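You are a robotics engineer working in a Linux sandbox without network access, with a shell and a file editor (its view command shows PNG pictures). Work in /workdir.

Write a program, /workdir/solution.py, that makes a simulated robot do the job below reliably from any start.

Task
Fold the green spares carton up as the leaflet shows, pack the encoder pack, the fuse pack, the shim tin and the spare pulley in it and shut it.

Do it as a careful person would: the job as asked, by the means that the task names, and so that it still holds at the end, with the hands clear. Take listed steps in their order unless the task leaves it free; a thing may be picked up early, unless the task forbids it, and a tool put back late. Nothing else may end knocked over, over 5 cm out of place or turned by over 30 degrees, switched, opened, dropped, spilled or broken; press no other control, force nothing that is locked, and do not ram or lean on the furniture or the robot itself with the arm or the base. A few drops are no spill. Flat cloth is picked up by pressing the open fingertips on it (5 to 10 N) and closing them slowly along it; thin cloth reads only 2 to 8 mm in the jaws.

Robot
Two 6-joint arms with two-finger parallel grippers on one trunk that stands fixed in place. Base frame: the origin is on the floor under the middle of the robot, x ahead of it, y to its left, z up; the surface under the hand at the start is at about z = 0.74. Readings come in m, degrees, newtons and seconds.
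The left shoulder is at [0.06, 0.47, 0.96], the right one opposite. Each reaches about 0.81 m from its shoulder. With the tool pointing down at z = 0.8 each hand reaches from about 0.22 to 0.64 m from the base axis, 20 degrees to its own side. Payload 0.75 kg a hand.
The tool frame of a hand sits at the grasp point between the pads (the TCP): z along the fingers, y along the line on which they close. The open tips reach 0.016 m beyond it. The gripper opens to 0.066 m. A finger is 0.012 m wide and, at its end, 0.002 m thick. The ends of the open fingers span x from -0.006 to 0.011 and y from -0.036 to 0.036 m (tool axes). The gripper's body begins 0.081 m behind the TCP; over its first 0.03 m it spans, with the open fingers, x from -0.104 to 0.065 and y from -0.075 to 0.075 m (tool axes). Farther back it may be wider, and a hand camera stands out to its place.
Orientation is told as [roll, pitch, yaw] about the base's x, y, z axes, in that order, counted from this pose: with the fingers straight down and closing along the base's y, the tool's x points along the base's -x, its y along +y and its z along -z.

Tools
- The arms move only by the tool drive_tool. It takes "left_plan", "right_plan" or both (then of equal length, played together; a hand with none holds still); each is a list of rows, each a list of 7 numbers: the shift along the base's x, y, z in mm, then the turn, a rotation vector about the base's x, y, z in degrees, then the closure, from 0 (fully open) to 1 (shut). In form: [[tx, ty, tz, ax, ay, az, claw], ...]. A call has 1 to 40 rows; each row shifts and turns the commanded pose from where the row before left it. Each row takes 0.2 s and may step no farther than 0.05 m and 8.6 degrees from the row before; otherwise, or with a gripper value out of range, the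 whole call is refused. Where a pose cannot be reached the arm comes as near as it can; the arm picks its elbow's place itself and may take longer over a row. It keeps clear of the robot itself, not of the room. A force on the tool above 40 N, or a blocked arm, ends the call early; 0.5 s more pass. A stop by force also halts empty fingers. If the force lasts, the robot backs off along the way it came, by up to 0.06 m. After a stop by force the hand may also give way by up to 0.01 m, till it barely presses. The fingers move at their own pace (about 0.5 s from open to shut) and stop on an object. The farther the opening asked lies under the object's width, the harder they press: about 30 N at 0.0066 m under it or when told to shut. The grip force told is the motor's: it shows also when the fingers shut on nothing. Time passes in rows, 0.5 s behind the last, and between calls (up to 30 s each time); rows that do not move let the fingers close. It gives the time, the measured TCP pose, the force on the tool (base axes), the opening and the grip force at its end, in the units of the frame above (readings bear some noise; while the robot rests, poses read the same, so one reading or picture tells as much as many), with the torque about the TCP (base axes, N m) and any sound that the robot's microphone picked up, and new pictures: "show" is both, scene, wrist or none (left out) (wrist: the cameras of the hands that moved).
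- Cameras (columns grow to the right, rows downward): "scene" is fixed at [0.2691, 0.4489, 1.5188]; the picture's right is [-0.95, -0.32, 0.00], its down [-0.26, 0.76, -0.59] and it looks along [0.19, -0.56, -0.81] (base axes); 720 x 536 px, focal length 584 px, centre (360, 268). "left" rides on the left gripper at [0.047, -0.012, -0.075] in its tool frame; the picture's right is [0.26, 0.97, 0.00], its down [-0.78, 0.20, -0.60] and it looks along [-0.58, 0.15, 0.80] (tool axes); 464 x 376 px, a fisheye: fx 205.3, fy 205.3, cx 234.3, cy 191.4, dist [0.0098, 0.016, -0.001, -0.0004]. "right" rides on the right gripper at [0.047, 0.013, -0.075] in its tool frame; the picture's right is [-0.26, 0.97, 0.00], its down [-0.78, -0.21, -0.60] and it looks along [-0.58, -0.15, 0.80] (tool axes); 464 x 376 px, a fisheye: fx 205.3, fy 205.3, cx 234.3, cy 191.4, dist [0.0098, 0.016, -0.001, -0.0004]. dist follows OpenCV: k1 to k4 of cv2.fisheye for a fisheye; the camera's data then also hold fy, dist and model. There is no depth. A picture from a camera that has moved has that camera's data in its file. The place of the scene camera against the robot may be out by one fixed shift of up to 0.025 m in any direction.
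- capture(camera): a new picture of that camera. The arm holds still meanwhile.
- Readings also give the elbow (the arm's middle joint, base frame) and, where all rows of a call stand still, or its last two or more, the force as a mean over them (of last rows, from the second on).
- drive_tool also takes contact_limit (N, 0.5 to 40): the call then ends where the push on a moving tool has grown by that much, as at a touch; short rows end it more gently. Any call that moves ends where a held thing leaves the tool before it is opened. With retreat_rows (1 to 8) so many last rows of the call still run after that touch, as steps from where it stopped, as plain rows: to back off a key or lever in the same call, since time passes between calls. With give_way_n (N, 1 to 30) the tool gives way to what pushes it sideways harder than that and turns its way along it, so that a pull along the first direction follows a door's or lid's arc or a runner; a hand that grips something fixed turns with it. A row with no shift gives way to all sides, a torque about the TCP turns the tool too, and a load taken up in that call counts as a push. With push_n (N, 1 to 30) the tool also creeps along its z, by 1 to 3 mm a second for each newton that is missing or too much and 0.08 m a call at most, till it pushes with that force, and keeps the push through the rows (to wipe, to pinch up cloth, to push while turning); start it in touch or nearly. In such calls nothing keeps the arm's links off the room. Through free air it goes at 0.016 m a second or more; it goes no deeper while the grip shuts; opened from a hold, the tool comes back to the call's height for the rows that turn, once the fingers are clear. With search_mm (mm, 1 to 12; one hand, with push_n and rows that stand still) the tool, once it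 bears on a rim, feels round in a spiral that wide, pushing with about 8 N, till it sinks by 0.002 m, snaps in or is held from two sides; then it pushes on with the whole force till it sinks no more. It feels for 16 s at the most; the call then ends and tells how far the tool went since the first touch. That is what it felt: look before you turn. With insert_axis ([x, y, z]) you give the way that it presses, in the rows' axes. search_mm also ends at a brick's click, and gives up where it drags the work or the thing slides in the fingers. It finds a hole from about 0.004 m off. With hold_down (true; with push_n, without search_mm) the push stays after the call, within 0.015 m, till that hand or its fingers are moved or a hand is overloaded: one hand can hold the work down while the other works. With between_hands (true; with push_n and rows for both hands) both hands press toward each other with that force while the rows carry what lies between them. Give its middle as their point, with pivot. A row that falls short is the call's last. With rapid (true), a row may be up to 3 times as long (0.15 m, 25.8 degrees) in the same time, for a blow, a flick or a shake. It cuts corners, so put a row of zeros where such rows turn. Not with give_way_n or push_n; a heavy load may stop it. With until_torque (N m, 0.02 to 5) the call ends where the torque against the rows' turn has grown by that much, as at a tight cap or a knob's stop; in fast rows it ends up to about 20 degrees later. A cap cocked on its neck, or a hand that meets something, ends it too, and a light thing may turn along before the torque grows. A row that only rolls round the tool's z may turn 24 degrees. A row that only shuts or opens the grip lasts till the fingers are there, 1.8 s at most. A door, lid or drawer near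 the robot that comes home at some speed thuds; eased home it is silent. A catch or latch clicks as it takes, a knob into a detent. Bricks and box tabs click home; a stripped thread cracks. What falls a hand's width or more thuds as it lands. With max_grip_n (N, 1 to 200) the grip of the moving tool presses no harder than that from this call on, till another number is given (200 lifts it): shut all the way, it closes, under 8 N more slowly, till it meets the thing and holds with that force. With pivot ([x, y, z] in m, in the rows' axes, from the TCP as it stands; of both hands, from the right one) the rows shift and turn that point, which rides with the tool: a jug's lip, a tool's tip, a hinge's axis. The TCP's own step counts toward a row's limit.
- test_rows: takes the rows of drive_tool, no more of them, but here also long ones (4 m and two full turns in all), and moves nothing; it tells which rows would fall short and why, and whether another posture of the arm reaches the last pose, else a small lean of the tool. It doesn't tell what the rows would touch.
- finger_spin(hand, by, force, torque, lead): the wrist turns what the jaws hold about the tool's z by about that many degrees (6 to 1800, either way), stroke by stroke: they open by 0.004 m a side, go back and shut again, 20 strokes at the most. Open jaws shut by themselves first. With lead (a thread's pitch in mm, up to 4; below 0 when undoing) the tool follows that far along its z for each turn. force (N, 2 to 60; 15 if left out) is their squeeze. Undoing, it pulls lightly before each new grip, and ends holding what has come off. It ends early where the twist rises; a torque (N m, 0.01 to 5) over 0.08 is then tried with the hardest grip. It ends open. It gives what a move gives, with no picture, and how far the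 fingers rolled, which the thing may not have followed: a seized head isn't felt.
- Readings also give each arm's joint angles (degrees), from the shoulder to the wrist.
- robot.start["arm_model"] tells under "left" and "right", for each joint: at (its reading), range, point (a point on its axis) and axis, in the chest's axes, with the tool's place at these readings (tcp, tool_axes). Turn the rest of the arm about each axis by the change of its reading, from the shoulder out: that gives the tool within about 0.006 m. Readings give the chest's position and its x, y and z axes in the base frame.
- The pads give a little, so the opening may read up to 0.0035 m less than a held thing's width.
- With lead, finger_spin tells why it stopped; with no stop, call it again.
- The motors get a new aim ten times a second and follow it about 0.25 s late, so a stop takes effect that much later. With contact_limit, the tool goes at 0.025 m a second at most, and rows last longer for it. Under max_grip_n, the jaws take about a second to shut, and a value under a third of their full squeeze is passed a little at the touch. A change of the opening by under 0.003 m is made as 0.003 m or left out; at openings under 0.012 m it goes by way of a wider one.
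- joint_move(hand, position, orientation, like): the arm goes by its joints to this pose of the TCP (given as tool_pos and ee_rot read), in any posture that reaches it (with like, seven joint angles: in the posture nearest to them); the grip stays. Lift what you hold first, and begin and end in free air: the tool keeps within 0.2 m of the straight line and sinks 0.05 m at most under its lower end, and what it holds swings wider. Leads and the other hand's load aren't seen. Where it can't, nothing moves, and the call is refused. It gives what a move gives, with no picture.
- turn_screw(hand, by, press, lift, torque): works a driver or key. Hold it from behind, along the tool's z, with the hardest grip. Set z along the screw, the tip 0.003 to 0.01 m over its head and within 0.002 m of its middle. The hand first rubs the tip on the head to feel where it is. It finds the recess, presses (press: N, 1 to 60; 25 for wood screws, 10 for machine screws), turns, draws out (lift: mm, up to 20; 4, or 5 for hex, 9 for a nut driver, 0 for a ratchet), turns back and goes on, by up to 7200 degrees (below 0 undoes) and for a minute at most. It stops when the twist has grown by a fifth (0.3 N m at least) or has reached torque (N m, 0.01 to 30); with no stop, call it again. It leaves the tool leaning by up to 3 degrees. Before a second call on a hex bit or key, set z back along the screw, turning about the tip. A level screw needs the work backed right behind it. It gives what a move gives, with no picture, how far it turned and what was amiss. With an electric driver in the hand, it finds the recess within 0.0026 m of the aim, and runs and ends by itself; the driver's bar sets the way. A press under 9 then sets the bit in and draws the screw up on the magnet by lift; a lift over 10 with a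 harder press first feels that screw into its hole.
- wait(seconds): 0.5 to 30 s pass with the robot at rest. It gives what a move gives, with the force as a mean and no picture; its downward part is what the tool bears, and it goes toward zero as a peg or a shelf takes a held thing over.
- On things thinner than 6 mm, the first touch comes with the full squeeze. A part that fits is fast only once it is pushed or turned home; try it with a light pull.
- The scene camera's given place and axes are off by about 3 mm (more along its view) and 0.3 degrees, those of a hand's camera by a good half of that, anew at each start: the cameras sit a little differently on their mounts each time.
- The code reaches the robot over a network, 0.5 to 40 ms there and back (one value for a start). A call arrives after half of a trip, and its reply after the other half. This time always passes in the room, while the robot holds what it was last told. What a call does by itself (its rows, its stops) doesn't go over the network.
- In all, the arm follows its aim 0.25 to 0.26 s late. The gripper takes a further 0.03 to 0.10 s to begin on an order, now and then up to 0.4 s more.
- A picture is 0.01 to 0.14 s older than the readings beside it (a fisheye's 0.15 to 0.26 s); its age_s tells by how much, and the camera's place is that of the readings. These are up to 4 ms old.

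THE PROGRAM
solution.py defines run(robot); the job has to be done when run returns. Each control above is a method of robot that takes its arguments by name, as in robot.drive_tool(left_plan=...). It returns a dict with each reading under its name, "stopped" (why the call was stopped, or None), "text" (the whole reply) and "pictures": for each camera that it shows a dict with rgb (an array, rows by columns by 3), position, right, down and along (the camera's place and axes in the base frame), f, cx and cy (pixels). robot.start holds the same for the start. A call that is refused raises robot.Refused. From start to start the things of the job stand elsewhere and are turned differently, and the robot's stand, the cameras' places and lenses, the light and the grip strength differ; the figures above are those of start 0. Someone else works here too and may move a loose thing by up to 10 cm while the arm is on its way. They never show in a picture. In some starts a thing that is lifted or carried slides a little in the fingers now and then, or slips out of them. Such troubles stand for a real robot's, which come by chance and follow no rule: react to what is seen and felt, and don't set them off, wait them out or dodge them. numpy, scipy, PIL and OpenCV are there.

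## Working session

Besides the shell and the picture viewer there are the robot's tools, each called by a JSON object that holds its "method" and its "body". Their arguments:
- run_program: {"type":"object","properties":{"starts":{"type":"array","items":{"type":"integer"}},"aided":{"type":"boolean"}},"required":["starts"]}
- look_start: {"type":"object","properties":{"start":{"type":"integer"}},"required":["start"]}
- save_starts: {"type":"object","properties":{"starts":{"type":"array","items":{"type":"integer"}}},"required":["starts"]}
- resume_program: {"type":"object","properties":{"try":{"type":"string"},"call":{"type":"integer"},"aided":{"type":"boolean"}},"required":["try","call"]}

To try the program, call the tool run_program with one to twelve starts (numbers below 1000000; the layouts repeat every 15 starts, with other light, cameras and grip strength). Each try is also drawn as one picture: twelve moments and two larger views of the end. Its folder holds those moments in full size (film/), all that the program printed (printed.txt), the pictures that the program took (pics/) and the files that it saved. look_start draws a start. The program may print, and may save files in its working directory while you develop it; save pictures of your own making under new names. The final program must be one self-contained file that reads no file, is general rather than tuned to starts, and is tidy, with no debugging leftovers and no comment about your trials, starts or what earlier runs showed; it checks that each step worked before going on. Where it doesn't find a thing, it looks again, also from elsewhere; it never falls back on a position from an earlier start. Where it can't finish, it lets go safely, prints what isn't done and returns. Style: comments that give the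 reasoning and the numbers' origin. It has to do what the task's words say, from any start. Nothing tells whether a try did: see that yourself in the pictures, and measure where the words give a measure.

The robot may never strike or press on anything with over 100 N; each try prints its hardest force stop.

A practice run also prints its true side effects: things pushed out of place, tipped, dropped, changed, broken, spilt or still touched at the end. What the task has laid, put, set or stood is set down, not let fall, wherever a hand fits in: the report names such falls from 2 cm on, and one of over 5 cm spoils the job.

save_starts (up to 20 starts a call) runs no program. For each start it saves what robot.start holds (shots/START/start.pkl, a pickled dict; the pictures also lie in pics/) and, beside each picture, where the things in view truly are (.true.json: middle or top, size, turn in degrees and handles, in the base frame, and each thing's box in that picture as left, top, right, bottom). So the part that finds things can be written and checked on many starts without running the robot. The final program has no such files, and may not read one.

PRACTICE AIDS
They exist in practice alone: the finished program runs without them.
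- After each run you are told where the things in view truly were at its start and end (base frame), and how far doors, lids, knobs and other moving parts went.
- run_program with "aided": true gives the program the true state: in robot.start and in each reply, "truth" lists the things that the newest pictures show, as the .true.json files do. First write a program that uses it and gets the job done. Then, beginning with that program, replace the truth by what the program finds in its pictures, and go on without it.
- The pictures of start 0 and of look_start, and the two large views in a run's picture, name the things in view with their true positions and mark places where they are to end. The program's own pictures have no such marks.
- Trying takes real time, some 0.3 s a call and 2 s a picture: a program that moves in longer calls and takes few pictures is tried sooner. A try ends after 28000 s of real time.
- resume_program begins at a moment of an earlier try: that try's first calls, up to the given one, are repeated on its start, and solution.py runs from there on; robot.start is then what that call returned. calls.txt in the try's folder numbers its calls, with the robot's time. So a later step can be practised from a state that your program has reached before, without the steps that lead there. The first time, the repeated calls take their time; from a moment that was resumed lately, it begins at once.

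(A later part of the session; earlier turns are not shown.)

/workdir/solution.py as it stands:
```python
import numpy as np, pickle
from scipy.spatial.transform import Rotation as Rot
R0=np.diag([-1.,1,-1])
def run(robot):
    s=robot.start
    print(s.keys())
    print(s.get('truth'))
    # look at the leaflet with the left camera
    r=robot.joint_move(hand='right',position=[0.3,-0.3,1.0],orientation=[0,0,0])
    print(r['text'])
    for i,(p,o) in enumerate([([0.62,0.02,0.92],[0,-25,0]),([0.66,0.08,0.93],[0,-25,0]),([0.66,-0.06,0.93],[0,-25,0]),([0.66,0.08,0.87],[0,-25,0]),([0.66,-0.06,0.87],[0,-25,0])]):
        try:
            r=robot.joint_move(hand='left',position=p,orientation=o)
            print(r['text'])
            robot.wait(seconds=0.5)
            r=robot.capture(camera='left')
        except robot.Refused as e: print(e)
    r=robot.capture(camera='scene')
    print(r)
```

{"method": "run_program", "body": {"starts": [0], "aided": true}}

```text
start 0: the program ran to its end; ended at 2 s after 7 calls; force stops 0; side effects: none; picture: runs/002_start0/film.png
truly, at the start (base frame, m): green spares carton middle [0.386, 0.016, 0.741], turned -96.0 degrees; encoder pack middle [0.357, 0.216, 0.749], turned 75.0 degrees; green spares carton inside top [0.388, 0.015, 0.743], turned -96.0 degrees; fuse pack middle [0.584, -0.201, 0.749], turned 51.0 degrees; shim tin middle [0.363, -0.15, 0.749], turned -88.0 degrees; spare pulley middle [0.477, 0.218, 0.748], turned 172.0 degrees; green spares carton right side middle [0.375, -0.097, 0.741], turned to 0.0 degrees (shut 90.0, open 0.0); green spares carton right back ear middle [0.457, -0.105, 0.741], turned to 0.0 degrees (shut 90.0, open 0.0); green spares carton right front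 ear middle [0.29, -0.088, 0.741], turned to -0.0 degrees (shut 90.0, open 0.0); green spares carton back wall middle [0.469, 0.007, 0.741], turned to -0.0 degrees (shut 90.0, open 0.0); green spares carton right lid wing middle [0.539, -0.104, 0.741], turned to 0.0 degrees (shut 90.0, open 0.0); green spares carton front wall middle [0.304, 0.024, 0.741], turned to -0.0 degrees (shut 90.0, open 0.0); green spares carton left front ear middle [0.313, 0.137, 0.741], turned to -0.0 degrees (shut 90.0, open 0.0); green spares carton wall top middle [0.279, 0.027, 0.741], turned to -0.0 degrees (shut 90.0, open 0.0); green spares carton lid middle [0.547, -0.001, 0.741], turned to -0.0 degrees (shut 90.0, open 0.0); green spares carton left side middle [0.398, 0.128, 0.741], turned to 0.0 degrees (shut 90.0, open 0.0)
truly, at the end (base frame, m): green spares carton middle [0.386, 0.016, 0.741], turned -96.0 degrees; encoder pack middle [0.357, 0.216, 0.749], turned 75.0 degrees; green spares carton inside top [0.388, 0.015, 0.743], turned -96.0 degrees; fuse pack middle [0.584, -0.201, 0.749], turned 51.0 degrees; shim tin middle [0.363, -0.15, 0.749], turned -88.0 degrees; spare pulley middle [0.477, 0.218, 0.748], turned 172.0 degrees; roller thumb nut middle [0.455, -0.48, 0.95], turned -90.0 degrees; roller bearing middle [0.455, -0.48, 0.937], turned -90.0 degrees; roller spacer middle [0.455, -0.48, 0.92], turned -90.0 degrees; green wheel middle [0.455, -0.48, 0.901], turned -90.0 degrees; roller spacer middle [0.455, -0.48, 0.882], turned -90.0 degrees; orange wheel middle [0.455, -0.48, 0.863], turned -90.0 degrees; roller spacer middle [0.455, -0.48, 0.845], turned -90.0 degrees; green spares carton left front ear middle [0.313, 0.137, 0.741], turned to -0.0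 degrees (shut 90.0, open 0.0); green wheel middle [0.455, -0.48, 0.826], turned -90.0 degrees; green spares carton left side middle [0.398, 0.128, 0.741], turned to 0.0 degrees (shut 90.0, open 0.0)
truly, parts that move: green spares carton right side turns from 90 (shut) to 0 (open) degrees: 0 at the start, 0 to 0 on the way, 0 at the end; green spares carton right back ear turns from 90 (shut) to 0 (open) degrees: 0 at the start, 0 to 0 on the way, 0 at the end; green spares carton right front ear turns from 90 (shut) to 0 (open) degrees: -0 at the start, -0 to -0 on the way, -0 at the end; green spares carton back wall turns from 90 (shut) to 0 (open) degrees: -0 at the start, -0 to -0 on the way, -0 at the end; green spares carton right lid wing turns from 90 (shut) to 0 (open) degrees: 0 at the start, 0 to 0 on the way, 0 at the end; green spares carton front wall turns from 90 (shut) to 0 (open) degrees: -0 at the start, -0 to -0 on the way, -0 at the end; green spares carton left front ear turns from 90 (shut) to 0 (open) degrees: -0 at the start, -0 to -0 on the way, -0 at the end; green spares carton wall top turns from 90 (shut) to 0 (open) degrees: -0 at the start, -0 to -0 on the way, -0 at the end
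': -90.0, 'tilt': 0, 'foot_top_z': [0.907, 0.932]}, {'name': 'green wheel', 'centre': [0.455, -0.48, 0.901], 'size': [0.051, 0.051, 0.013], 'yaw': -90.0, 'tilt': 0, 'foot_top_z': [0.895, 0.907]}, {'name': 'roller spacer', 'centre': [0.455, -0.48, 0.882], 'size': [0.021, 0.021, 0.025], 'yaw': -90.0, 'tilt': 0, 'foot_top_z': [0.87, 0.895]}, {'name': 'orange wheel', 'centre': [0.455, -0.48, 0.863], 'size': [0.051, 0.051, 0.013], 'yaw': -90.0, 'tilt': 0, 'foot_top_z': [0.857, 0.87]}, {'name': 'roller spacer', 'centre': [0.455, -0.48, 0.845], 'size': [0.021, 0.021, 0.025], 'yaw': -90.0, 'tilt': 0, 'foot_top_z': [0.832, 0.857]}, {'name': 'green spares carton left front ear', 'centre': [0.313, 0.137, 0.741], 'handles': [[0.292, 0.13, 0.741]], 'moves': 'turns', 'axis': [0.1, 0.99, 0.0], 'pivot': [0.341, 0.135, 0.741], 'now': -0.0, 'shut_open': [90.0, 0.0]}, {'name': 'green wheel', 'centre': [0.455, -0.48, 0.826], 'size': [0.051, 0.051, 0.013], 'yaw': -90.0, 'tilt': 0, 'foot_top_z': [0.82, 0.832]}, {'name': 'green spares carton left side', 'centre': [0.398, 0.128, 0.741], 'moves': 'turns', 'axis': [0.99, -0.1, 0.0], 'pivot': [0.396, 0.107, 0.741], 'now': 0.0, 'shut_open': [90.0, 0.0]}], 'pictures': {'scene': {'position': array([0.2691, 0.4489, 1.5188]), 'right': array([-0.9464, -0.3229,  0.    ]), 'down': array([-0.2603,  0.7628, -0.5919]), 'along': array([ 0.1912, -0.5602, -0.806 ]), 'f': 584.0, 'cx': 360.0, 'cy': 268.0, 'age_s': 0.066, 'rgb': array([[[166, 153, 128],
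        [167, 155, 130],
        [168, 155, 130],
        ...,
        [ 28,  26,  21],
        [ 28,  25,  20],
        [ 28,  25,  20]],

       [[167, 154, 129],
        [168, 156, 130],
        [168, 156, 130],
        ...,
        [ 27,  24,  20],
        [ 28,  25,  20],
        [ 27,  24,  19]],

       [[167, 155, 130],
        [168, 156, 130],
        [167, 155, 130],
        ...,
        [ 27,  24,  20],
        [ 26,  24,  18],
        [ 27,  24,  19]],

       ...,

       [[157, 126,  77],
        [159, 127,  79],
        [158, 126,  78],
        ...,
        [ 36,  32,  25],
        [ 72,  68,  60],
        [ 90,  86,  78]],

       [[154, 122,  76],
        [155, 123,  76],
        [155, 124,  75],
        ...,
        [ 85,  80,  73],
        [ 83,  78,  70],
        [ 81,  77,  68]],

       [[149, 116,  71],
        [151, 118,  72],
        [155, 123,  75],
        ...,
        [ 82,  76,  68],
        [ 80,  75,  66],
        [ 78,  73,  64]]], shape=(536, 720, 3), dtype=uint8)}}}
```

View /tmp/l5.png

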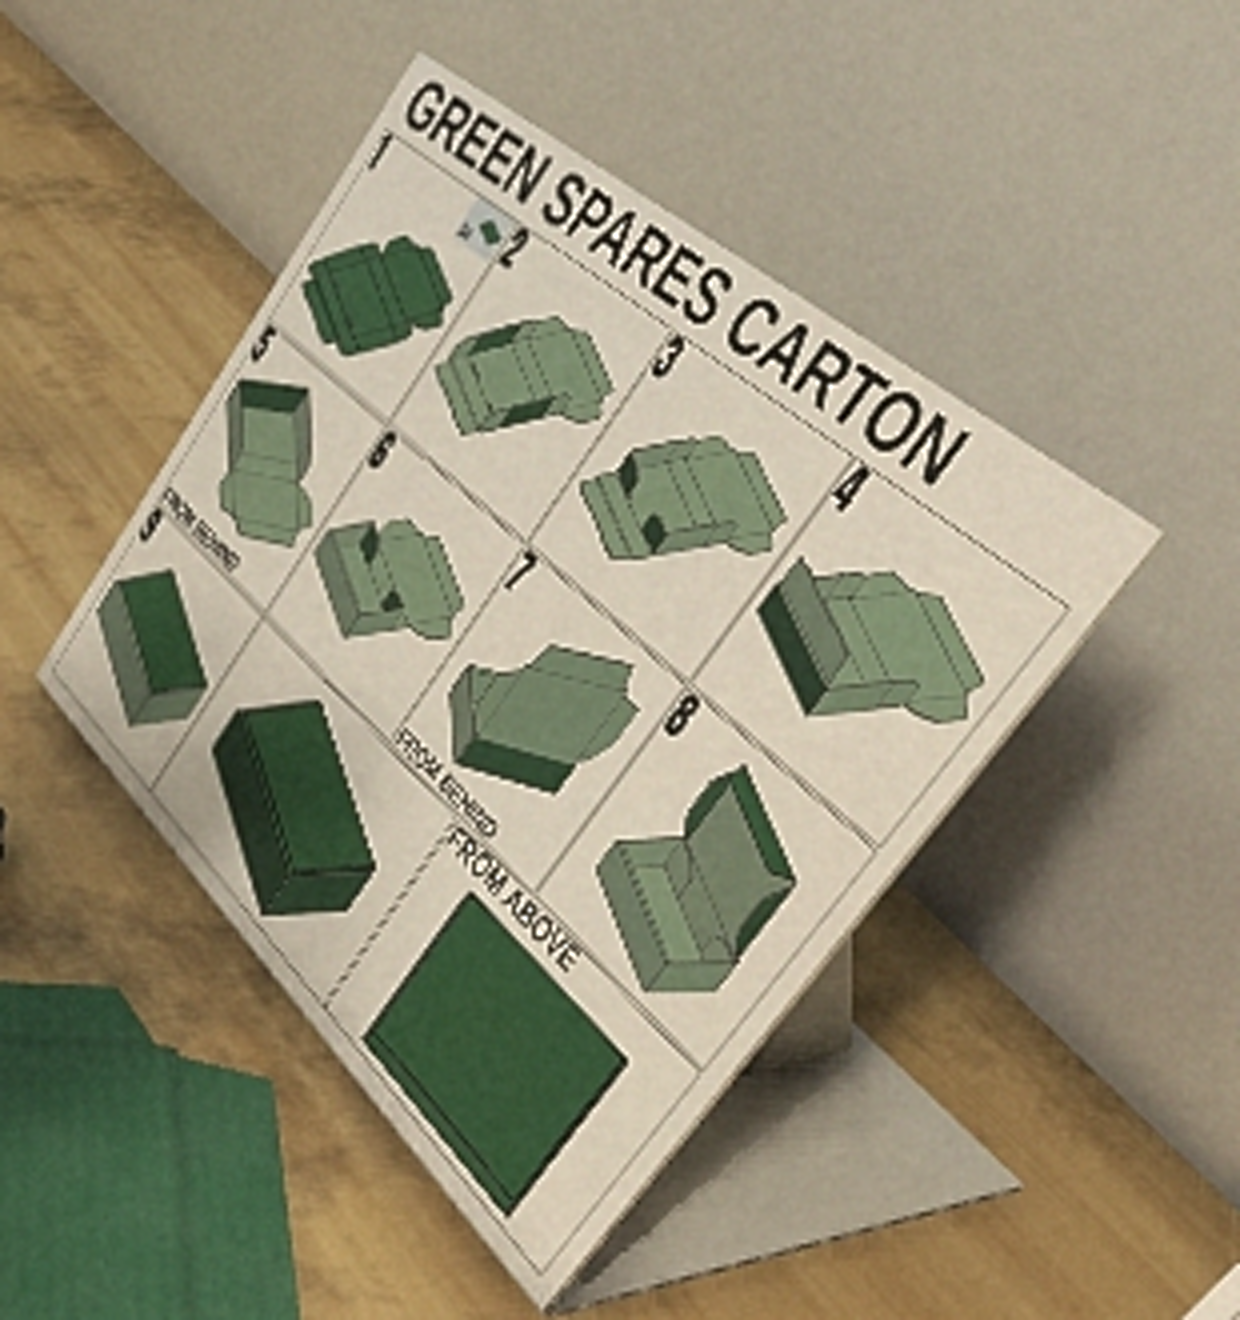

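```bash
cd /workdir; ls -R runs/002_start0; cat runs/002_start0/calls.txt | cut -c1-300; cut -c1-400 runs/002_start0/printed.txt | head -50
```

```text
runs/002_start0:
calls.txt
film
film.png
pics
printed.txt
solution.py

runs/002_start0/film:
00_0s.png
01_0s.png
02_0s.png
03_2s.png
04_2s.png
05_2s.png
06_2s.png
07_2s.png
08_2s.png
09_2s.png
10_2s.png
11_2s.png

runs/002_start0/pics:
000_left.json
000_left.png
000_right.json
000_right.png
000_scene.json
000_scene.png
007_scene.json
007_scene.png
1 1.6 s joint_move
2 1.7 s capture
dict_keys(['stopped', 'text', 't', 'left_tool_pos', 'left_ee_rot', 'left_force', 'left_moment', 'left_width', 'left_gripper_force', 'left_joint angles', 'left_elbow', 'right_tool_pos', 'right_ee_rot', 'right_force', 'right_moment', 'right_width', 'right_gripper_force', 'right_joint angles', 'right_elbow', 'chest position', 'chest axes', 'truth', 'pictures', 'arm_model'])
[{'name': 'green spares carton', 'centre': [0.386, 0.016, 0.741], 'size': [0.183, 0.123, 0.003], 'yaw': -96.0, 'tilt': 0, 'foot_top_z': [0.74, 0.743]}, {'name': 'encoder pack', 'centre': [0.357, 0.216, 0.749], 'size': [0.054, 0.038, 0.018], 'yaw': 75.0, 'tilt': 0, 'foot_top_z': [0.74, 0.758]}, {'name': 'green spares carton inside', 'top': [0.388, 0.015, 0.743], 'size': [0.156, 0.086], 'yaw': -96.0
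t: 1.6
left_tool_pos: [0.3225, 0.1447, 1.0284]
left_ee_rot: [0.8, 0.5, -0.2]
left_force: [1.4, -0.2, 0.7]
left_moment: [0.0, 0.13, -0.05]
left_width: 0.066
left_gripper_force: 0.0
left_joint angles: [51.1, 12.1, 0.0, 80.3, -0.1, 88.5, 50.9]
left_elbow: [0.136, 0.3763, 1.2409]
right_tool_pos: [0.2995, -0.2999, 0.9943]
right_ee_rot: [-0.8, 1.0, -0.2]
right_force: [5.4, 4.5, 1.5]
right_moment: [-0.19, 0.15, 0.01]
right_width: 0.066
right_gripper_force: 0.0
right_joint angles: [35.4, -9.9, 0.0, 113.7, 0.0, 77.5, 35.5]
right_elbow: [0.066, -0.466, 1.266]
chest position: [-0.0001, -0.0001, 0.96]
chest axes: [[1.0, 0.0, 0.0], [0.0, 1.0, 0.0], [0.0, 0.0, 1.0]]
it found no way there; nothing moved
it found no way there; nothing moved
it found no way there; nothing moved
it found no way there; nothing moved
it found no way there; nothing moved
{'stopped': None, 'text': 'taken', 'taken': '', 'truth': [{'name': 'green spares carton', 'centre': [0.386, 0.016, 0.741], 'size': [0.183, 0.123, 0.003], 'yaw': -96.0, 'tilt': 0, 'foot_top_z': [0.74, 0.743]}, {'name': 'encoder pack', 'centre': [0.357, 0.216, 0.749], 'size': [0.054, 0.038, 0.018], 'yaw': 75.0, 'tilt': 0, 'foot_top_z': [0.74, 0.758]}, {'name': 'green spares carton inside', 'top': [0
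        [167, 155, 130],
        [168, 155, 130],
        ...,
        [ 28,  26,  21],
        [ 28,  25,  20],
        [ 28,  25,  20]],

       [[167, 154, 129],
        [168, 156, 130],
        [168, 156, 130],
        ...,
        [ 27,  24,  20],
        [ 28,  25,  20],
        [ 27,  24,  19]],

       [[167, 155, 130],
        [168, 156, 130],
        [167, 155, 130],
        ...,
        [ 27,  24,  20],
        [ 26,  24,  18],
        [ 27,  24,  19]],
```

View /workdir/runs/002_start0/film.png

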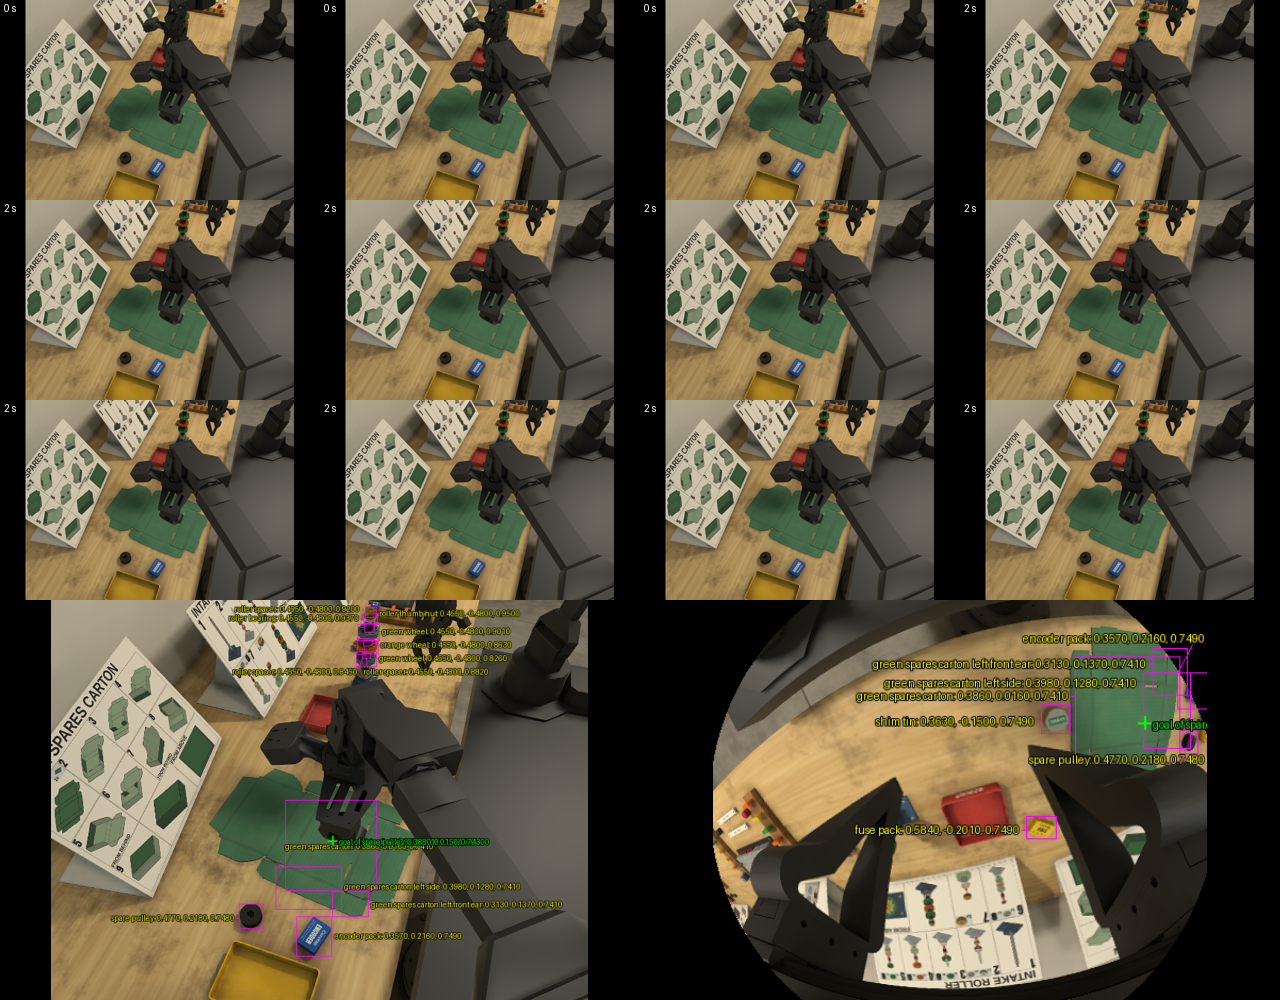

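```bash
cd /workdir; cat > dev/geo.py <<'E'
import pickle, json, cv2, numpy as np
from collections import defaultdict
acc=defaultdict(list)
for s in range(15):
    T={}
    for c in ['scene','left','right']:
        for t in json.load(open(f'shots/{s}/pics/000_{c}.true.json'))['things']: T[t['name']]=t
    c=np.array(T['green spares carton']['centre']); 
    # refine yaw
    a=np.radians(T['green spares carton']['yaw']+90)
    if 'green spares carton lid' in T:
        d=np.array(T['green spares carton lid']['centre'])-c; a=np.arctan2(d[1],d[0])
    R=np.array([[np.cos(a),-np.sin(a),0],[np.sin(a),np.cos(a),0],[0,0,1]])
    for n,t in T.items():
        if 'moves' in t:
            acc[n].append(np.r_[R.T@(np.array(t['centre'])-c),R.T@(np.array(t['pivot'])-c),R.T@np.array(t['axis']), R.T@(np.array(t['handles'][0])-c) if 'handles' in t else [0,0,0],np.array(t['shut_open'])/1000])
for n,v in acc.items():
    m=np.mean(v,0)*1000
    print(n[20:],len(v),'c',m[:2].round(1),'piv',m[3:5].round(1),'ax',(m[6:9]/1000).round(1),'h',m[9:11].round(1),m[12:])
def rect(s,cam='scene',res=0.0004):
    d=pickle.load(open(f'shots/{s}/start.pkl','rb')); p=d['pictures'][cam]
    T={t['name']:t for t in json.load(open(f'shots/{s}/pics/000_scene.true.json'))['things']}
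    c=np.array(T['green spares carton']['centre']); a=np.radians(T['green spares carton']['yaw']+90)
    R=np.array([[np.cos(a),-np.sin(a),0],[np.sin(a),np.cos(a),0],[0,0,1]])
    u,v=np.meshgrid(np.arange(-0.2,0.3,res),np.arange(0.17,-0.17,-res))
    P=np.stack([u,v,0*u+0.002],-1)@R.T+c-p['position']
    z=P@p['along']; x=P@p['right']/z*p['f']+p['cx']; y=P@p['down']/z*p['f']+p['cy']
    return cv2.remap(p['rgb'],x.astype('f4'),y.astype('f4'),cv2.INTER_CUBIC)
im=rect(13); im=np.clip(im*1.6,0,255).astype('u1')
cv2.imwrite('/tmp/r.png',im[:,:,::-1])
E
python3 dev/geo.py
```

```text
right side 15 c [ 1.000e-01 -1.131e+02] piv [  0.2 -91.4] ax [-1. -0.  0.] h [0. 0.] [90.  0.]
right back ear 14 c [  82.8 -112.9] piv [  58.2 -113.8] ax [ 0. -1.  0.] h [ 100.6 -108.7] [90.  0.]
right front ear 14 c [ -85.4 -113.1] piv [ -58.2 -113.7] ax [-0.  1.  0.] h [-106.1 -108.7] [90.  0.]
back wall 11 c [83.2  0. ] piv [61.9  0. ] ax [ 0. -1.  0.] h [0. 0.] [90.  0.]
right lid wing 8 c [ 164.  -102.9] piv [161.5 -87.1] ax [-1. -0.  0.] h [ 173.6 -114. ] [90.  0.]
front wall 13 c [-83.   -0.3] piv [-61.5  -0.2] ax [-0.  1.  0.] h [0. 0.] [90.  0.]
left front ear 11 c [-85.4 112.8] piv [-58.2 113.9] ax [-0.  1.  0.] h [-106.3  104. ] [90.  0.]
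wall top 10 c [-107.9   -0.3] piv [-1.045e+02 -1.000e-01] ax [-0.  1.  0.] h [0. 0.] [90.  0.]
lid 2 c [161.5   0. ] piv [104.8   0.3] ax [ 0. -1.  0.] h [0. 0.] [90.  0.]
left side 14 c [ -0.  113.2] piv [-0.  91.5] ax [1. 0. 0.] h [0. 0.] [90.  0.]
left back ear 10 c [ 82.5 113. ] piv [ 58.  113.9] ax [ 0. -1.  0.] h [100.6 104.5] [90.  0.]
inner wall 7 c [-1.325e+02 -1.000e-01] piv [-111.4   -0.3] ax [-0.  1.  0.] h [-145.8   -0.2] [90.  0.]
left lid wing 1 c [164.2 102.7] piv [161.3  87.5] ax [ 1. -0.  0.] h [173.4 114.4] [90.  0.]
```

View /tmp/r.png

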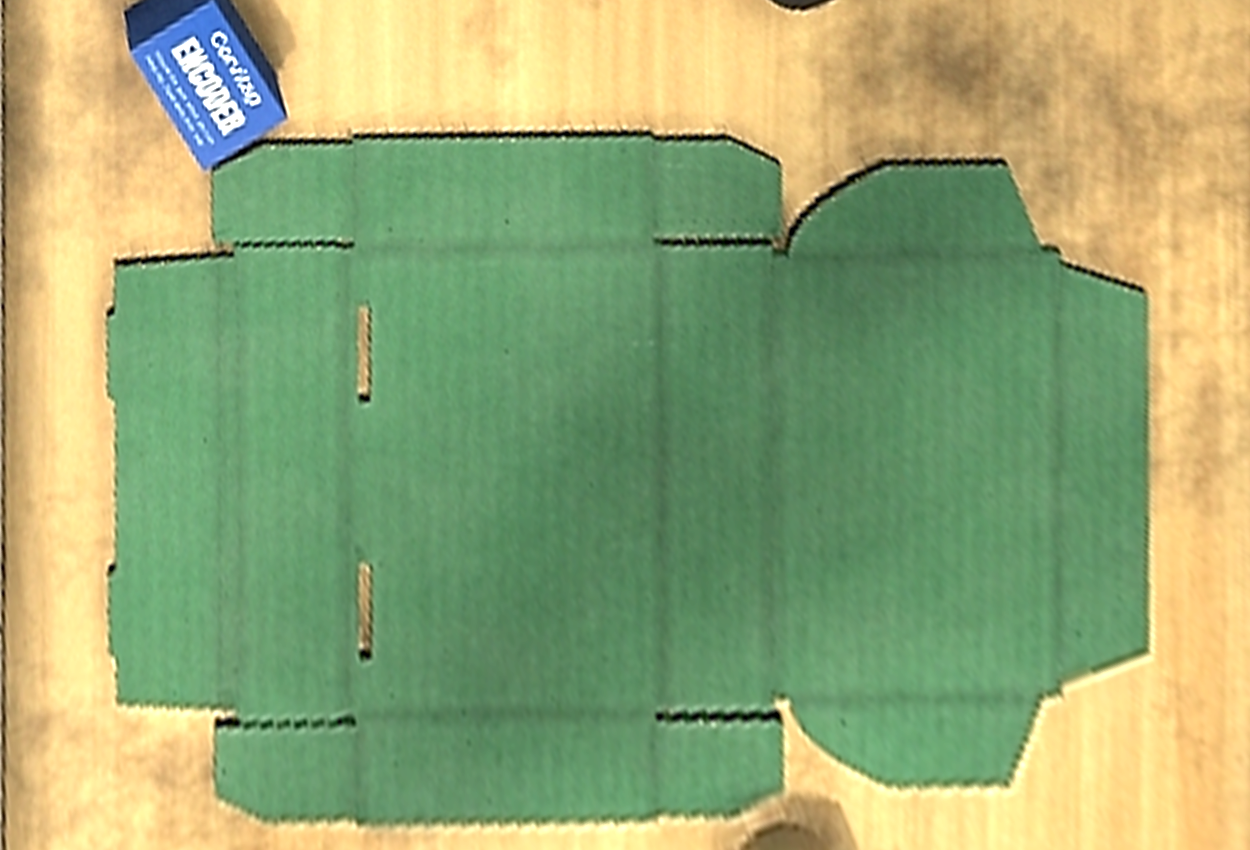

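```bash
cd /workdir
cat > dev/lib0.py <<'E'
import numpy as np, pickle, cv2
from scipy.spatial.transform import Rotation as Rot
np.set_printoptions(precision=1,suppress=True,linewidth=200)
R0=np.diag([-1.,1,-1])
def rx(a): return Rot.from_euler('x',a,degrees=True).as_matrix()
def ry(a): return Rot.from_euler('y',a,degrees=True).as_matrix()
def rz(a): return Rot.from_euler('z',a,degrees=True).as_matrix()
def rv(R): return np.degrees(Rot.from_matrix(R).as_rotvec())
def vr(v): return Rot.from_rotvec(np.radians(v)).as_matrix()
class Bot:
    def __init__(s,robot):
        s.r=robot; s.last=robot.start; s.log=[]; s.T={}; s.n=0
        s.cmd={h:s.pose(h) for h in ('left','right')}
        s.claw={h:float(np.clip(1-s.last[h+'_width']/0.066,0,1)) for h in ('left','right')}
        s.take(robot.start)
    def take(s,r):
        if 'left_tool_pos' in r: s.last=r
        s.new=set()
        for t in r.get('truth') or []:
            n=t['name'].replace('green spares carton','c'); s.T[n]=t; s.new.add(n)
        return r
    def pose(s,h):
        return np.array(s.last[h+'_tool_pos'])*1000, Rot.from_euler('xyz',s.last[h+'_ee_rot'],degrees=True).as_matrix()@R0
    def frame(s):
        c=np.array(s.T['c']['centre'])*1000; a=s.T['c']['yaw']+90
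        s.C=np.array([c[0],c[1],740.]); s.RC=rz(a); s.yaw=a
    def W(s,p): return s.C+s.RC@np.array(p,float)
    def L(s,p): return s.RC.T@(np.array(p,float)-s.C)
    def rows(s,h,way,step,turn):
        p,R=s.cmd[h]; c=s.claw[h]; out=[]
        for w in way:
            q=p if w[0] is None else np.array(w[0],float); Q=R if w[1] is None else w[1]
            if len(w)>2 and w[2] is not None: c=w[2]
            d=q-p; a=rv(Q@R.T)
            n=max(1,int(np.ceil(max(np.linalg.norm(d)/step,np.linalg.norm(a)/turn))))
            out+=[list(np.r_[d/n,a/n,c])]*n
            p,R=q,Q
        return out
    def go(s,left=None,right=None,step=30,turn=7,tag='',**kw):
        P={h:s.rows(h,w,step,turn) for h,w in (('left',left),('right',right)) if w}
        n=max(len(v) for v in P.values())
        for h in P: P[h]+=[[0]*6+[P[h][-1][6]]]*(n-len(P[h]))
        for i in range(0,n,40):
            r=s.take(s.r.drive_tool(**{h+'_plan':[[float(x) for x in row] for row in v[i:i+40]] for h,v in P.items()},**kw))
            for h,v in P.items():
                p,R=s.cmd[h]
                for row in v[i:i+40]: p=p+row[:3]; R=vr(row[3:6])@R
                s.cmd[h]=(p,R); s.claw[h]=row[6]
                if r['stopped']: s.cmd[h]=s.pose(h)
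            if r['stopped']: break
        s.say(tag,P.keys(),r); return r
    def say(s,tag,hs,r):
        t=f"[{r['t']:.1f}] {tag}"
        for h in hs:
            p,R=s.pose(h); t+=f" {h[0].upper()} p{s.L(p)} e{s.RC.T@(p-s.cmd[h][0])} a{s.RC.T@rv(R@s.cmd[h][1].T)} F{s.RC.T@np.array(r[h+'_force'])} w{r[h+'_width']*1000:.1f}"
        extra=[l for l in r['text'].split('\n') if not l.startswith(('t:','left_','right_','chest'))]
        print(t,r['stopped'] or '',*extra)
    def snap(s,cams=('scene',),tag=''):
        new=set()
        for c in cams:
            r=s.take(s.r.capture(camera=c)); new|=s.new
            s.log.append(dict(tag=tag,cam=c,pic=r['pictures'][c],truth=r.get('truth'),read={k:v for k,v in s.last.items() if k not in('pictures','truth','text','arm_model')},cmd=dict(s.cmd)))
        s.new=new; s.state(tag)
    def state(s,tag=''):
        t=s.T['c']
        print('   >>',tag,'c',s.L(np.array(t['centre'])*1000),round(t['yaw']+90-s.yaw),'tilt',t['tilt'],'' if 'c' in s.new else '(old)',' '.join(f"{''.join(w[0] for w in n.split()[1:])}={v['now']:.0f}" for n,v in s.T.items() if 'moves' in v and n in s.new))
    def save(s): pickle.dump(s.log,open('log.pkl','wb'))
def run(robot):
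    b=Bot(robot); b.frame()
    try: main(b)
    finally: b.save()
E
cat > dev/b.sh <<'E'
#!/bin/bash
cd /workdir; cat dev/lib0.py dev/$1 > solution.py
E
chmod +x dev/b.sh
cat > dev/e1.py <<'E'
def main(b):
    for i in range(2): b.go(left=[(None,None)],right=[(None,None)],tag='zero')
    b.go(right=[([300,-280,980],R0)],tag='park')
    for p,R in [((-20,0,160),rx(0)),((0,40,90),rx(-30)),((0,120,40),rx(-45)),((-60,100,60),rz(-40)@rx(-20)),((40,60,100),rz(30)@rx(-20)),((40,60,60),rx(-20)@ry(-30))]:
        b.go(left=[(b.W(p),b.RC@R@R0)],tag='pose')
        b.go(left=[(None,None)],tag='zero')
        b.snap(['left','scene'])
    for d in [(2,0,0),(2,0,0),(2,0,0),(-2,0,0),(-2,0,0),(-2,0,0),(0,0,2),(0,0,2),(0,0,2),(0,0,-2),(0,0,-2),(0,0,-2),(0,2,0),(0,2,0),(0,2,0),(0,-2,0),(0,-2,0),(0,-2,0)]:
        b.go(left=[(b.cmd['left'][0]+d,None)],tag=str(d))
    b.go(left=[(b.W((0,100,100)),b.RC@rx(-30)@R0,1)],right=[(b.W((0,-100,100)),b.RC@rx(45)@R0,0)])
    b.snap(['left','right','scene'])
    b.go(left=[(b.W((0,40,100)),b.RC@rx(-30)@R0,1)],right=[(b.W((0,-40,100)),b.RC@rx(45)@R0,0)])
    b.snap(['left','right','scene'])
    print(b.r.test_rows(left_plan=[[0,-100,0,0,0,0,1]])['text'])
E
dev/b.sh e1.py
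```

```text
(no output)
```

{"method": "run_program", "body": {"starts": [13], "aided": true}}

```text
start 13: the program ran to its end; ended at 36 s after 54 calls; force stops 0; side effects: none; picture: runs/003_start13/film.png
truly, at the start (base frame, m): green spares carton middle [0.401, -0.005, 0.741], turned -90.0 degrees; encoder pack middle [0.282, 0.165, 0.749], turned -58.0 degrees; green spares carton inside top [0.403, -0.005, 0.743], turned -90.0 degrees; fuse pack middle [0.343, -0.231, 0.749], turned -85.0 degrees; shim tin middle [0.512, -0.162, 0.749], turned 178.0 degrees; spare pulley middle [0.508, 0.212, 0.748], turned -80.0 degrees; green spares carton left front ear middle [0.315, 0.108, 0.741], turned to -0.0 degrees (shut 90.0, open 0.0); green spares carton left side middle [0.4, 0.109, 0.741], turned to 0.0 degrees (shut 90.0, open 0.0); green spares carton front wall middle [0.318, -0.005, 0.741], turned to -0.0 degrees (shut 90.0, open 0.0); green spares carton wall top middle [0.293, -0.005, 0.741], turned to -0.0 degrees (shut 90.0, open 0.0); green spares carton inner wall middle [0.269, -0.005, 0.741], turned to 0.0 degrees (shut 90.0, open 0.0); green spares carton left back ear middle [0.483, 0.109, 0.741], turned to 0.0 degrees (shut 90.0, open 0.0); green spares carton right front ear middle [0.316, -0.118, 0.741], turned to -0.0 degrees (shut 90.0, open 0.0); green spares carton right side middle [0.402, -0.118, 0.741], turned to 0.0 degrees (shut 90.0, open 0.0); yellow tray middle [0.405, 0.32, 0.752], turned -180.0 degrees; green spares carton back wall middle [0.484, -0.004, 0.741], turned to -0.0 degrees (shut 90.0, open 0.0)
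truly, at the end (base frame, m): green spares carton middle [0.401, -0.005, 0.742], turned -90.0 degrees; encoder pack middle [0.282, 0.165, 0.749], turned -58.0 degrees; green spares carton inside top [0.403, -0.005, 0.743], turned -90.0 degrees; fuse pack middle [0.343, -0.231, 0.749], turned -85.0 degrees; shim tin middle [0.512, -0.162, 0.749], turned 178.0 degrees; spare pulley middle [0.508, 0.212, 0.748], turned -80.0 degrees; green spares carton left side middle [0.4, 0.108, 0.742], turned to -0.0 degrees (shut 90.0, open 0.0); green spares carton right side middle [0.402, -0.118, 0.742], turned to -0.0 degrees (shut 90.0, open 0.0); green spares carton front wall middle [0.318, -0.006, 0.741], turned to 0.0 degrees (shut 90.0, open 0.0); green spares carton back wall middle [0.484, -0.004, 0.742], turned to -0.0 degrees (shut 90.0, open 0.0); green spares carton left front ear middle [0.315, 0.107, 0.741], turned to 0.0 degrees (shut 90.0, open 0.0); green spares carton right front ear middle [0.317, -0.119, 0.742], turned to 0.0 degrees (shut 90.0, open 0.0); green spares carton wall top middle [0.293, -0.006, 0.741], turned to 0.0 degrees (shut 90.0, open 0.0); green spares carton left back ear middle [0.483, 0.108, 0.742], turned to 0.0 degrees (shut 90.0, open 0.0); green spares carton right back ear middle [0.485, -0.117, 0.742], turned to 0.0 degrees (shut 90.0, open 0.0); green spares carton inner wall middle [0.268, -0.006, 0.741], turned to 0.0 degrees (shut 90.0, open 0.0)
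truly, parts that move: green spares carton left front ear turns from 90 (shut) to 0 (open) degrees: -0 at the start, -0 to -0 on the way, 0 at the end; green spares carton left side turns from 90 (shut) to 0 (open) degrees: 0 at the start, 0 to 0 on the way, -0 at the end; green spares carton front wall turns from 90 (shut) to 0 (open) degrees: -0 at the start, -0 to -0 on the way, 0 at the end; green spares carton wall top turns from 90 (shut) to 0 (open) degrees: -0 at the start, -0 to -0 on the way, 0 at the end; green spares carton inner wall turns from 90 (shut) to 0 (open) degrees: 0 at the start, 0 to 0 on the way, 0 at the end; green spares carton left back ear turns from 90 (shut) to 0 (open) degrees: 0 at the start, 0 to 0 on the way, 0 at the end; green spares carton right front ear turns from 90 (shut) to 0 (open) degrees: -0 at the start, -0 to -0 on the way, 0 at the end; green spares carton right side turns from 90 (shut) to 0 (open) degrees: 0 at the start, 0 to 0 on the way, -0 at the end
F[ 3.  -3.3 -3. ] w65.9  left joints allow a turn about the tool's z of: [270.0, -80.0]
[25.6] (0, 0, 2) L p[38.1 62.7 58. ] e[-1.9  2.7 -8. ] a[ 0.3 -0.  -0. ] F[ 3.4 -4.  -4.4] w65.9  left joints allow a turn about the tool's z of: [270.0, -80.0]
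[26.3] (0, 0, -2) L p[38.5 62.6 57.8] e[-1.5  2.6 -6.2] a[ 0.3 -0.1 -0. ] F[ 2.9 -3.4 -1.7] w65.9  left joints allow a turn about the tool's z of: [270.0, -80.0]
[27.0] (0, 0, -2) L p[38.8 62.7 58. ] e[-1.2  2.7 -4. ] a[ 0.3 -0.2  0.1] F[ 2.2 -2.9 -0.8] w65.9  left joints allow a turn about the tool's z of: [270.0, -80.0]
[27.7] (0, 0, -2) L p[39.1 62.6 58.4] e[-0.9  2.6 -1.6] a[ 0.2 -0.4 -0. ] F[ 1.  -1.6  1.6] w65.9  left joints allow a turn about the tool's z of: [270.0, -80.0]
[28.5] (0, 2, 0) L p[38.9 62.6 58. ] e[-1.1  0.6 -2. ] a[ 0.1 -0.5 -0.1] F[ 2.2 -3.3 -0.1] w65.9  left joints allow a turn about the tool's z of: [270.0, -80.0]
[29.2] (0, 2, 0) L p[37.9 65.1 55.5] e[-2.1  1.1 -4.5] a[ 0.3 -0.2 -0.1] F[ 3.8 -5.  -1.9] w65.9  left joints allow a turn about the tool's z of: [270.0, -80.0]
[29.9] (0, 2, 0) L p[37.4 67.1 53.7] e[-2.6  1.1 -6.3] a[ 0.4 -0.1  0. ] F[ 4.1 -6.8 -2.3] w65.9  left joints allow a turn about the tool's z of: [270.0, -80.0]
[30.6] (0, -2, 0) L p[37.7 67.6 53.7] e[-2.3  3.6 -6.3] a[ 0.4 -0.   0.1] F[ 1.  -1.2 -2.4] w65.9  left joints allow a turn about the tool's z of: [270.0, -80.0]
[31.4] (0, -2, 0) L p[36.7 66.8 53.8] e[-3.3  4.8 -6.2] a[0.3 0.1 0.1] F[-2.2  3.5 -0.7] w65.9  left joints allow a turn about the tool's z of: [270.0, -80.0]
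[32.1] (0, -2, 0) L p[36.7 65.9 54.9] e[-3.3  5.9 -5.1] a[ 0.3 -0.   0.1] F[-3.9  5.6  0.7] w65.9  left joints allow a turn about the tool's z of: [270.0, -80.0]
[34.4]  L p[ -3.  102.1  90.3] e[-3.   2.1 -9.7] a[0.4 0.6 0.7] F[ 6.5 -5.1 -4.3] w0.0 R p[  -6.8 -103.5  101.5] e[-6.8 -3.5  1.5] a[-0.2  0.2  0. ] F[-4.6 -3.5  2.9] w65.9  left joints allow a turn about the tool's z of: [180.0, -160.0] right joints allow a turn about the tool's z of: [190.0, -150.0]
   >>  c [0. 0. 2.] 0 tilt 0  lfe=0 ls=-0 fw=0 wt=0 iw=0 lbe=0 rfe=0 rs=-0 bw=-0 rbe=0
[35.4]  L p[-4.6 44.  98.8] e[-4.6  4.  -1.2] a[-0.2  0.2  0.4] F[-6.4  6.6  1.3] w0.0 R p[ -6.3 -42.4 101.2] e[-6.3 -2.4  1.2] a[ 0.2  0.4 -0.3] F[-4.9 -5.4  1.8] w65.9  left joints allow a turn about the tool's z of: [190.0, -150.0] right joints allow a turn about the tool's z of: [180.0, -160.0]
   >>  c [0. 0. 2.] 0 tilt 0  lfe=0 ls=-0 fw=0 wt=0 iw=0 lbe=0 rfe=0 rs=-0 bw=-0 rbe=0
every row is in reach
```

```bash
cd /workdir; sed -i "s/if not l.startswith(('t:','left_','right_','chest'))/if not l.startswith(('t:','left_','right_','chest','left joints allow','right joints allow'))/" dev/lib0.py; sed 's/left joints allow.*//; s/right joints allow.*//' runs/003_start13/printed.txt | grep -v '>>' | head -24; ls runs/003_start13 runs/003_start13/pics | tr '\n' ' '
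cat > dev/mont.py <<'E'
import sys,pickle,cv2,numpy as np,glob
# usage: mont.py run idx,idx,... [cols] [width] [gain]
run=sorted(glob.glob(f'/workdir/runs/{sys.argv[1]}*'))[-1]
L=pickle.load(open(run+'/log.pkl','rb'))
a=sys.argv[2]
idx=[i for i,e in enumerate(L) if a=='all' or e['cam']==a] if not a[0].isdigit() else [int(x) for x in a.split(',')]
cols=int(sys.argv[3]) if len(sys.argv)>3 else 3
W=int(sys.argv[4]) if len(sys.argv)>4 else 464
g=float(sys.argv[5]) if len(sys.argv)>5 else 0.7
ims=[]
for i in idx:
    e=L[i]; im=e['pic']['rgb']; im=(255*(im/255.)**g).astype('u1')
    if e['cam']=='scene' and e.get('crop',True) and e.get('truth'):
        c=[t for t in e['truth'] if t['name']=='green spares carton']
        if c:
            p=e['pic']; d=np.array(c[0]['centre'])+[0.03,0,0.03]-p['position']; z=d@p['along']
            x=d@p['right']/z*p['f']+p['cx']; y=d@p['down']/z*p['f']+p['cy']; h=0.23/z*p['f']
            im=cv2.warpAffine(im,np.array([[W/2/h,0,W/2-x*W/2/h],[0,W/2/h,W*.405-y*W/2/h]]),(W,int(W*.81)),flags=cv2.INTER_CUBIC)
    im=cv2.resize(im,(W,int(W*.81)),interpolation=cv2.INTER_CUBIC)
    cv2.putText(im,f"{i} {e['tag']}",(4,16),0,0.55,(255,0,0),2); ims.append(im)
while len(ims)%cols: ims.append(0*ims[0])
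cv2.imwrite('/tmp/m.png',np.vstack([np.hstack(ims[i:i+cols]) for i in range(0,len(ims),cols)])[:,:,::-1])
E
python3 dev/mont.py 003 0,2,4,5,6,12,13,14,17 3 464 0.55
```

```text
[0.8] zero L p[-74.9 140.1 261.3] e[0.2 0.  0. ] a[-0.  -0.1 -0. ] F[0.5 0.4 0.2] w65.9 R p[ -67.4 -109.   305.9] e[-0.1 -0.1  0. ] a[0. 0. 0.] F[ 0.6  0.5 -0.9] w65.9  
[1.5] zero L p[-74.9 140.1 261.3] e[0.2 0.  0. ] a[-0.  -0.1 -0. ] F[-0.1 -0.7 -0.8] w65.9 R p[ -67.4 -109.   305.9] e[-0.1 -0.1  0. ] a[0. 0. 0.] F[ 0.7  0.1 -0.2] w65.9  
[3.4] park R p[-101.  -274.4  242.7] e[-0.   0.6  2.7] a[ 0.   0.4 -0.1] F[5.2 4.7 1.5] w65.9  
[5.3] pose L p[-21.7   2.  158.4] e[-1.7  2.  -1.6] a[ 0.2  0.1 -0.1] F[-9.9 13.9 -2.7] w65.9  
[6.1] zero L p[-21.3   1.5 158.7] e[-1.3  1.5 -1.3] a[ 0.1 -0.  -0.1] F[-10.4  14.7  -2.4] w65.9  
[7.6] pose L p[-2.4 44.6 76.7] e[ -2.4   4.6 -13.3] a[1.  0.9 0.1] F[ 8.7 -8.4 -4.6] w65.9  
[8.3] zero L p[-2.8 44.1 77.2] e[ -2.8   4.1 -12.8] a[0.7 1.  0.4] F[ 8.5 -7.7 -3.7] w65.9  
[9.7] pose L p[  1.1 121.1  44.1] e[1.1 1.1 4.1] a[-0.3 -0.6  0.4] F[ 1.  -1.1  2. ] w65.9  
[10.5] zero L p[  0.8 121.   44.1] e[0.8 1.  4.1] a[-0.5 -0.4  0.7] F[ 1.  -1.1  2.6] w65.9  
[12.4] pose L p[-64.9 105.4  53.1] e[-4.9  5.4 -6.9] a[0.2 1.4 0.4] F[-1.8  2.5 -4. ] w65.9  
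[13.2] zero L p[-64.  105.7  53.5] e[-4.   5.7 -6.5] a[0.2 1.4 0.3] F[-2.3  1.9 -3.7] w65.9  
[15.8] pose L p[37.  63.9 98.9] e[-3.   3.9 -1.1] a[ 0.2 -0.3  0.2] F[-7.6  8.   0.8] w65.9  
[16.5] zero L p[37.6 63.9 98.9] e[-2.4  3.9 -1.1] a[ 0.3 -0.3  0.4] F[-8.1  7.5  0.3] w65.9  
[18.2] pose L p[40.8 60.7 64.6] e[0.8 0.7 4.6] a[-0.5 -0.5  0.4] F[ 0.3 -1.3  2.7] w65.9  
[18.9] zero L p[41.3 61.2 64.1] e[1.3 1.2 4.1] a[-0.4 -0.8  0.1] F[ 0.8 -1.9  4. ] w65.9  
[19.7] (2, 0, 0) L p[40.9 61.8 62.8] e[-1.1  1.8  2.8] a[-0.2 -0.6  0.1] F[-2.1  1.7  2.3] w65.9  
[20.4] (2, 0, 0) L p[40.1 62.  61.1] e[-3.9  2.   1.1] a[-0.1 -0.4 -0.1] F[-3.1  3.   2.5] w65.9  
[21.1] (2, 0, 0) L p[41.5 64.2 58.9] e[-4.5  4.2 -1.1] a[ 0.2 -0.2 -0.1] F[-4.9  6.2  4. ] w65.9  
[21.8] (-2, 0, 0) L p[41.9 63.9 59.2] e[-2.1  3.9 -0.8] a[ 0.1 -0.3  0.1] F[-2.2  2.3  2.1] w65.9  
[22.6] (-2, 0, 0) L p[41.8 63.3 59.2] e[-0.2  3.3 -0.8] a[-0.  -0.4  0.2] F[ 1.1 -1.2  1.2] w65.9  
[23.3] (-2, 0, 0) L p[40.1 62.  59.1] e[ 0.1  2.  -0.9] a[ 0.  -0.5  0.2] F[ 2.2 -3.4  0.6] w65.9  
[24.0] (0, 0, 2) L p[39.3 62.  58.7] e[-0.7  2.  -3.3] a[ 0.1 -0.4  0. ] F[ 2.6 -3.6 -1.8] w65.9  
[24.8] (0, 0, 2) L p[38.6 62.2 58.4] e[-1.4  2.2 -5.6] a[ 0.1 -0.2  0.1] F[ 3.  -3.3 -3. ] w65.9  
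[25.6] (0, 0, 2) L p[38.1 62.7 58. ] e[-1.9  2.7 -8. ] a[ 0.3 -0.  -0. ] F[ 3.4 -4.  -4.4] w65.9  
runs/003_start13: calls.txt film film.png log.pkl pics printed.txt solution.py  runs/003_start13/pics: 000_left.json 000_left.png 000_right.json 000_right.png 000_scene.json 000_scene.png 007_left.json 007_left.png 008_scene.json 008_scene.png 011_left.json 011_left.png 012_scene.json 012_scene.png 015_left.json 015_left.png 016_scene.json 016_scene.png 019_left.json 019_left.png 020_scene.json 020_scene.png 023_left.json 023_left.png 024_scene.json 024_scene.png 027_left.json 027_left.png 028_scene.json 028_scene.png 051_left.json 051_left.png 052_right.json 052_right.png 053_scene.json 053_scene.png 055_left.json 055_left.png 056_right.json 056_right.png 057_scene.json 057_scene.png 
```

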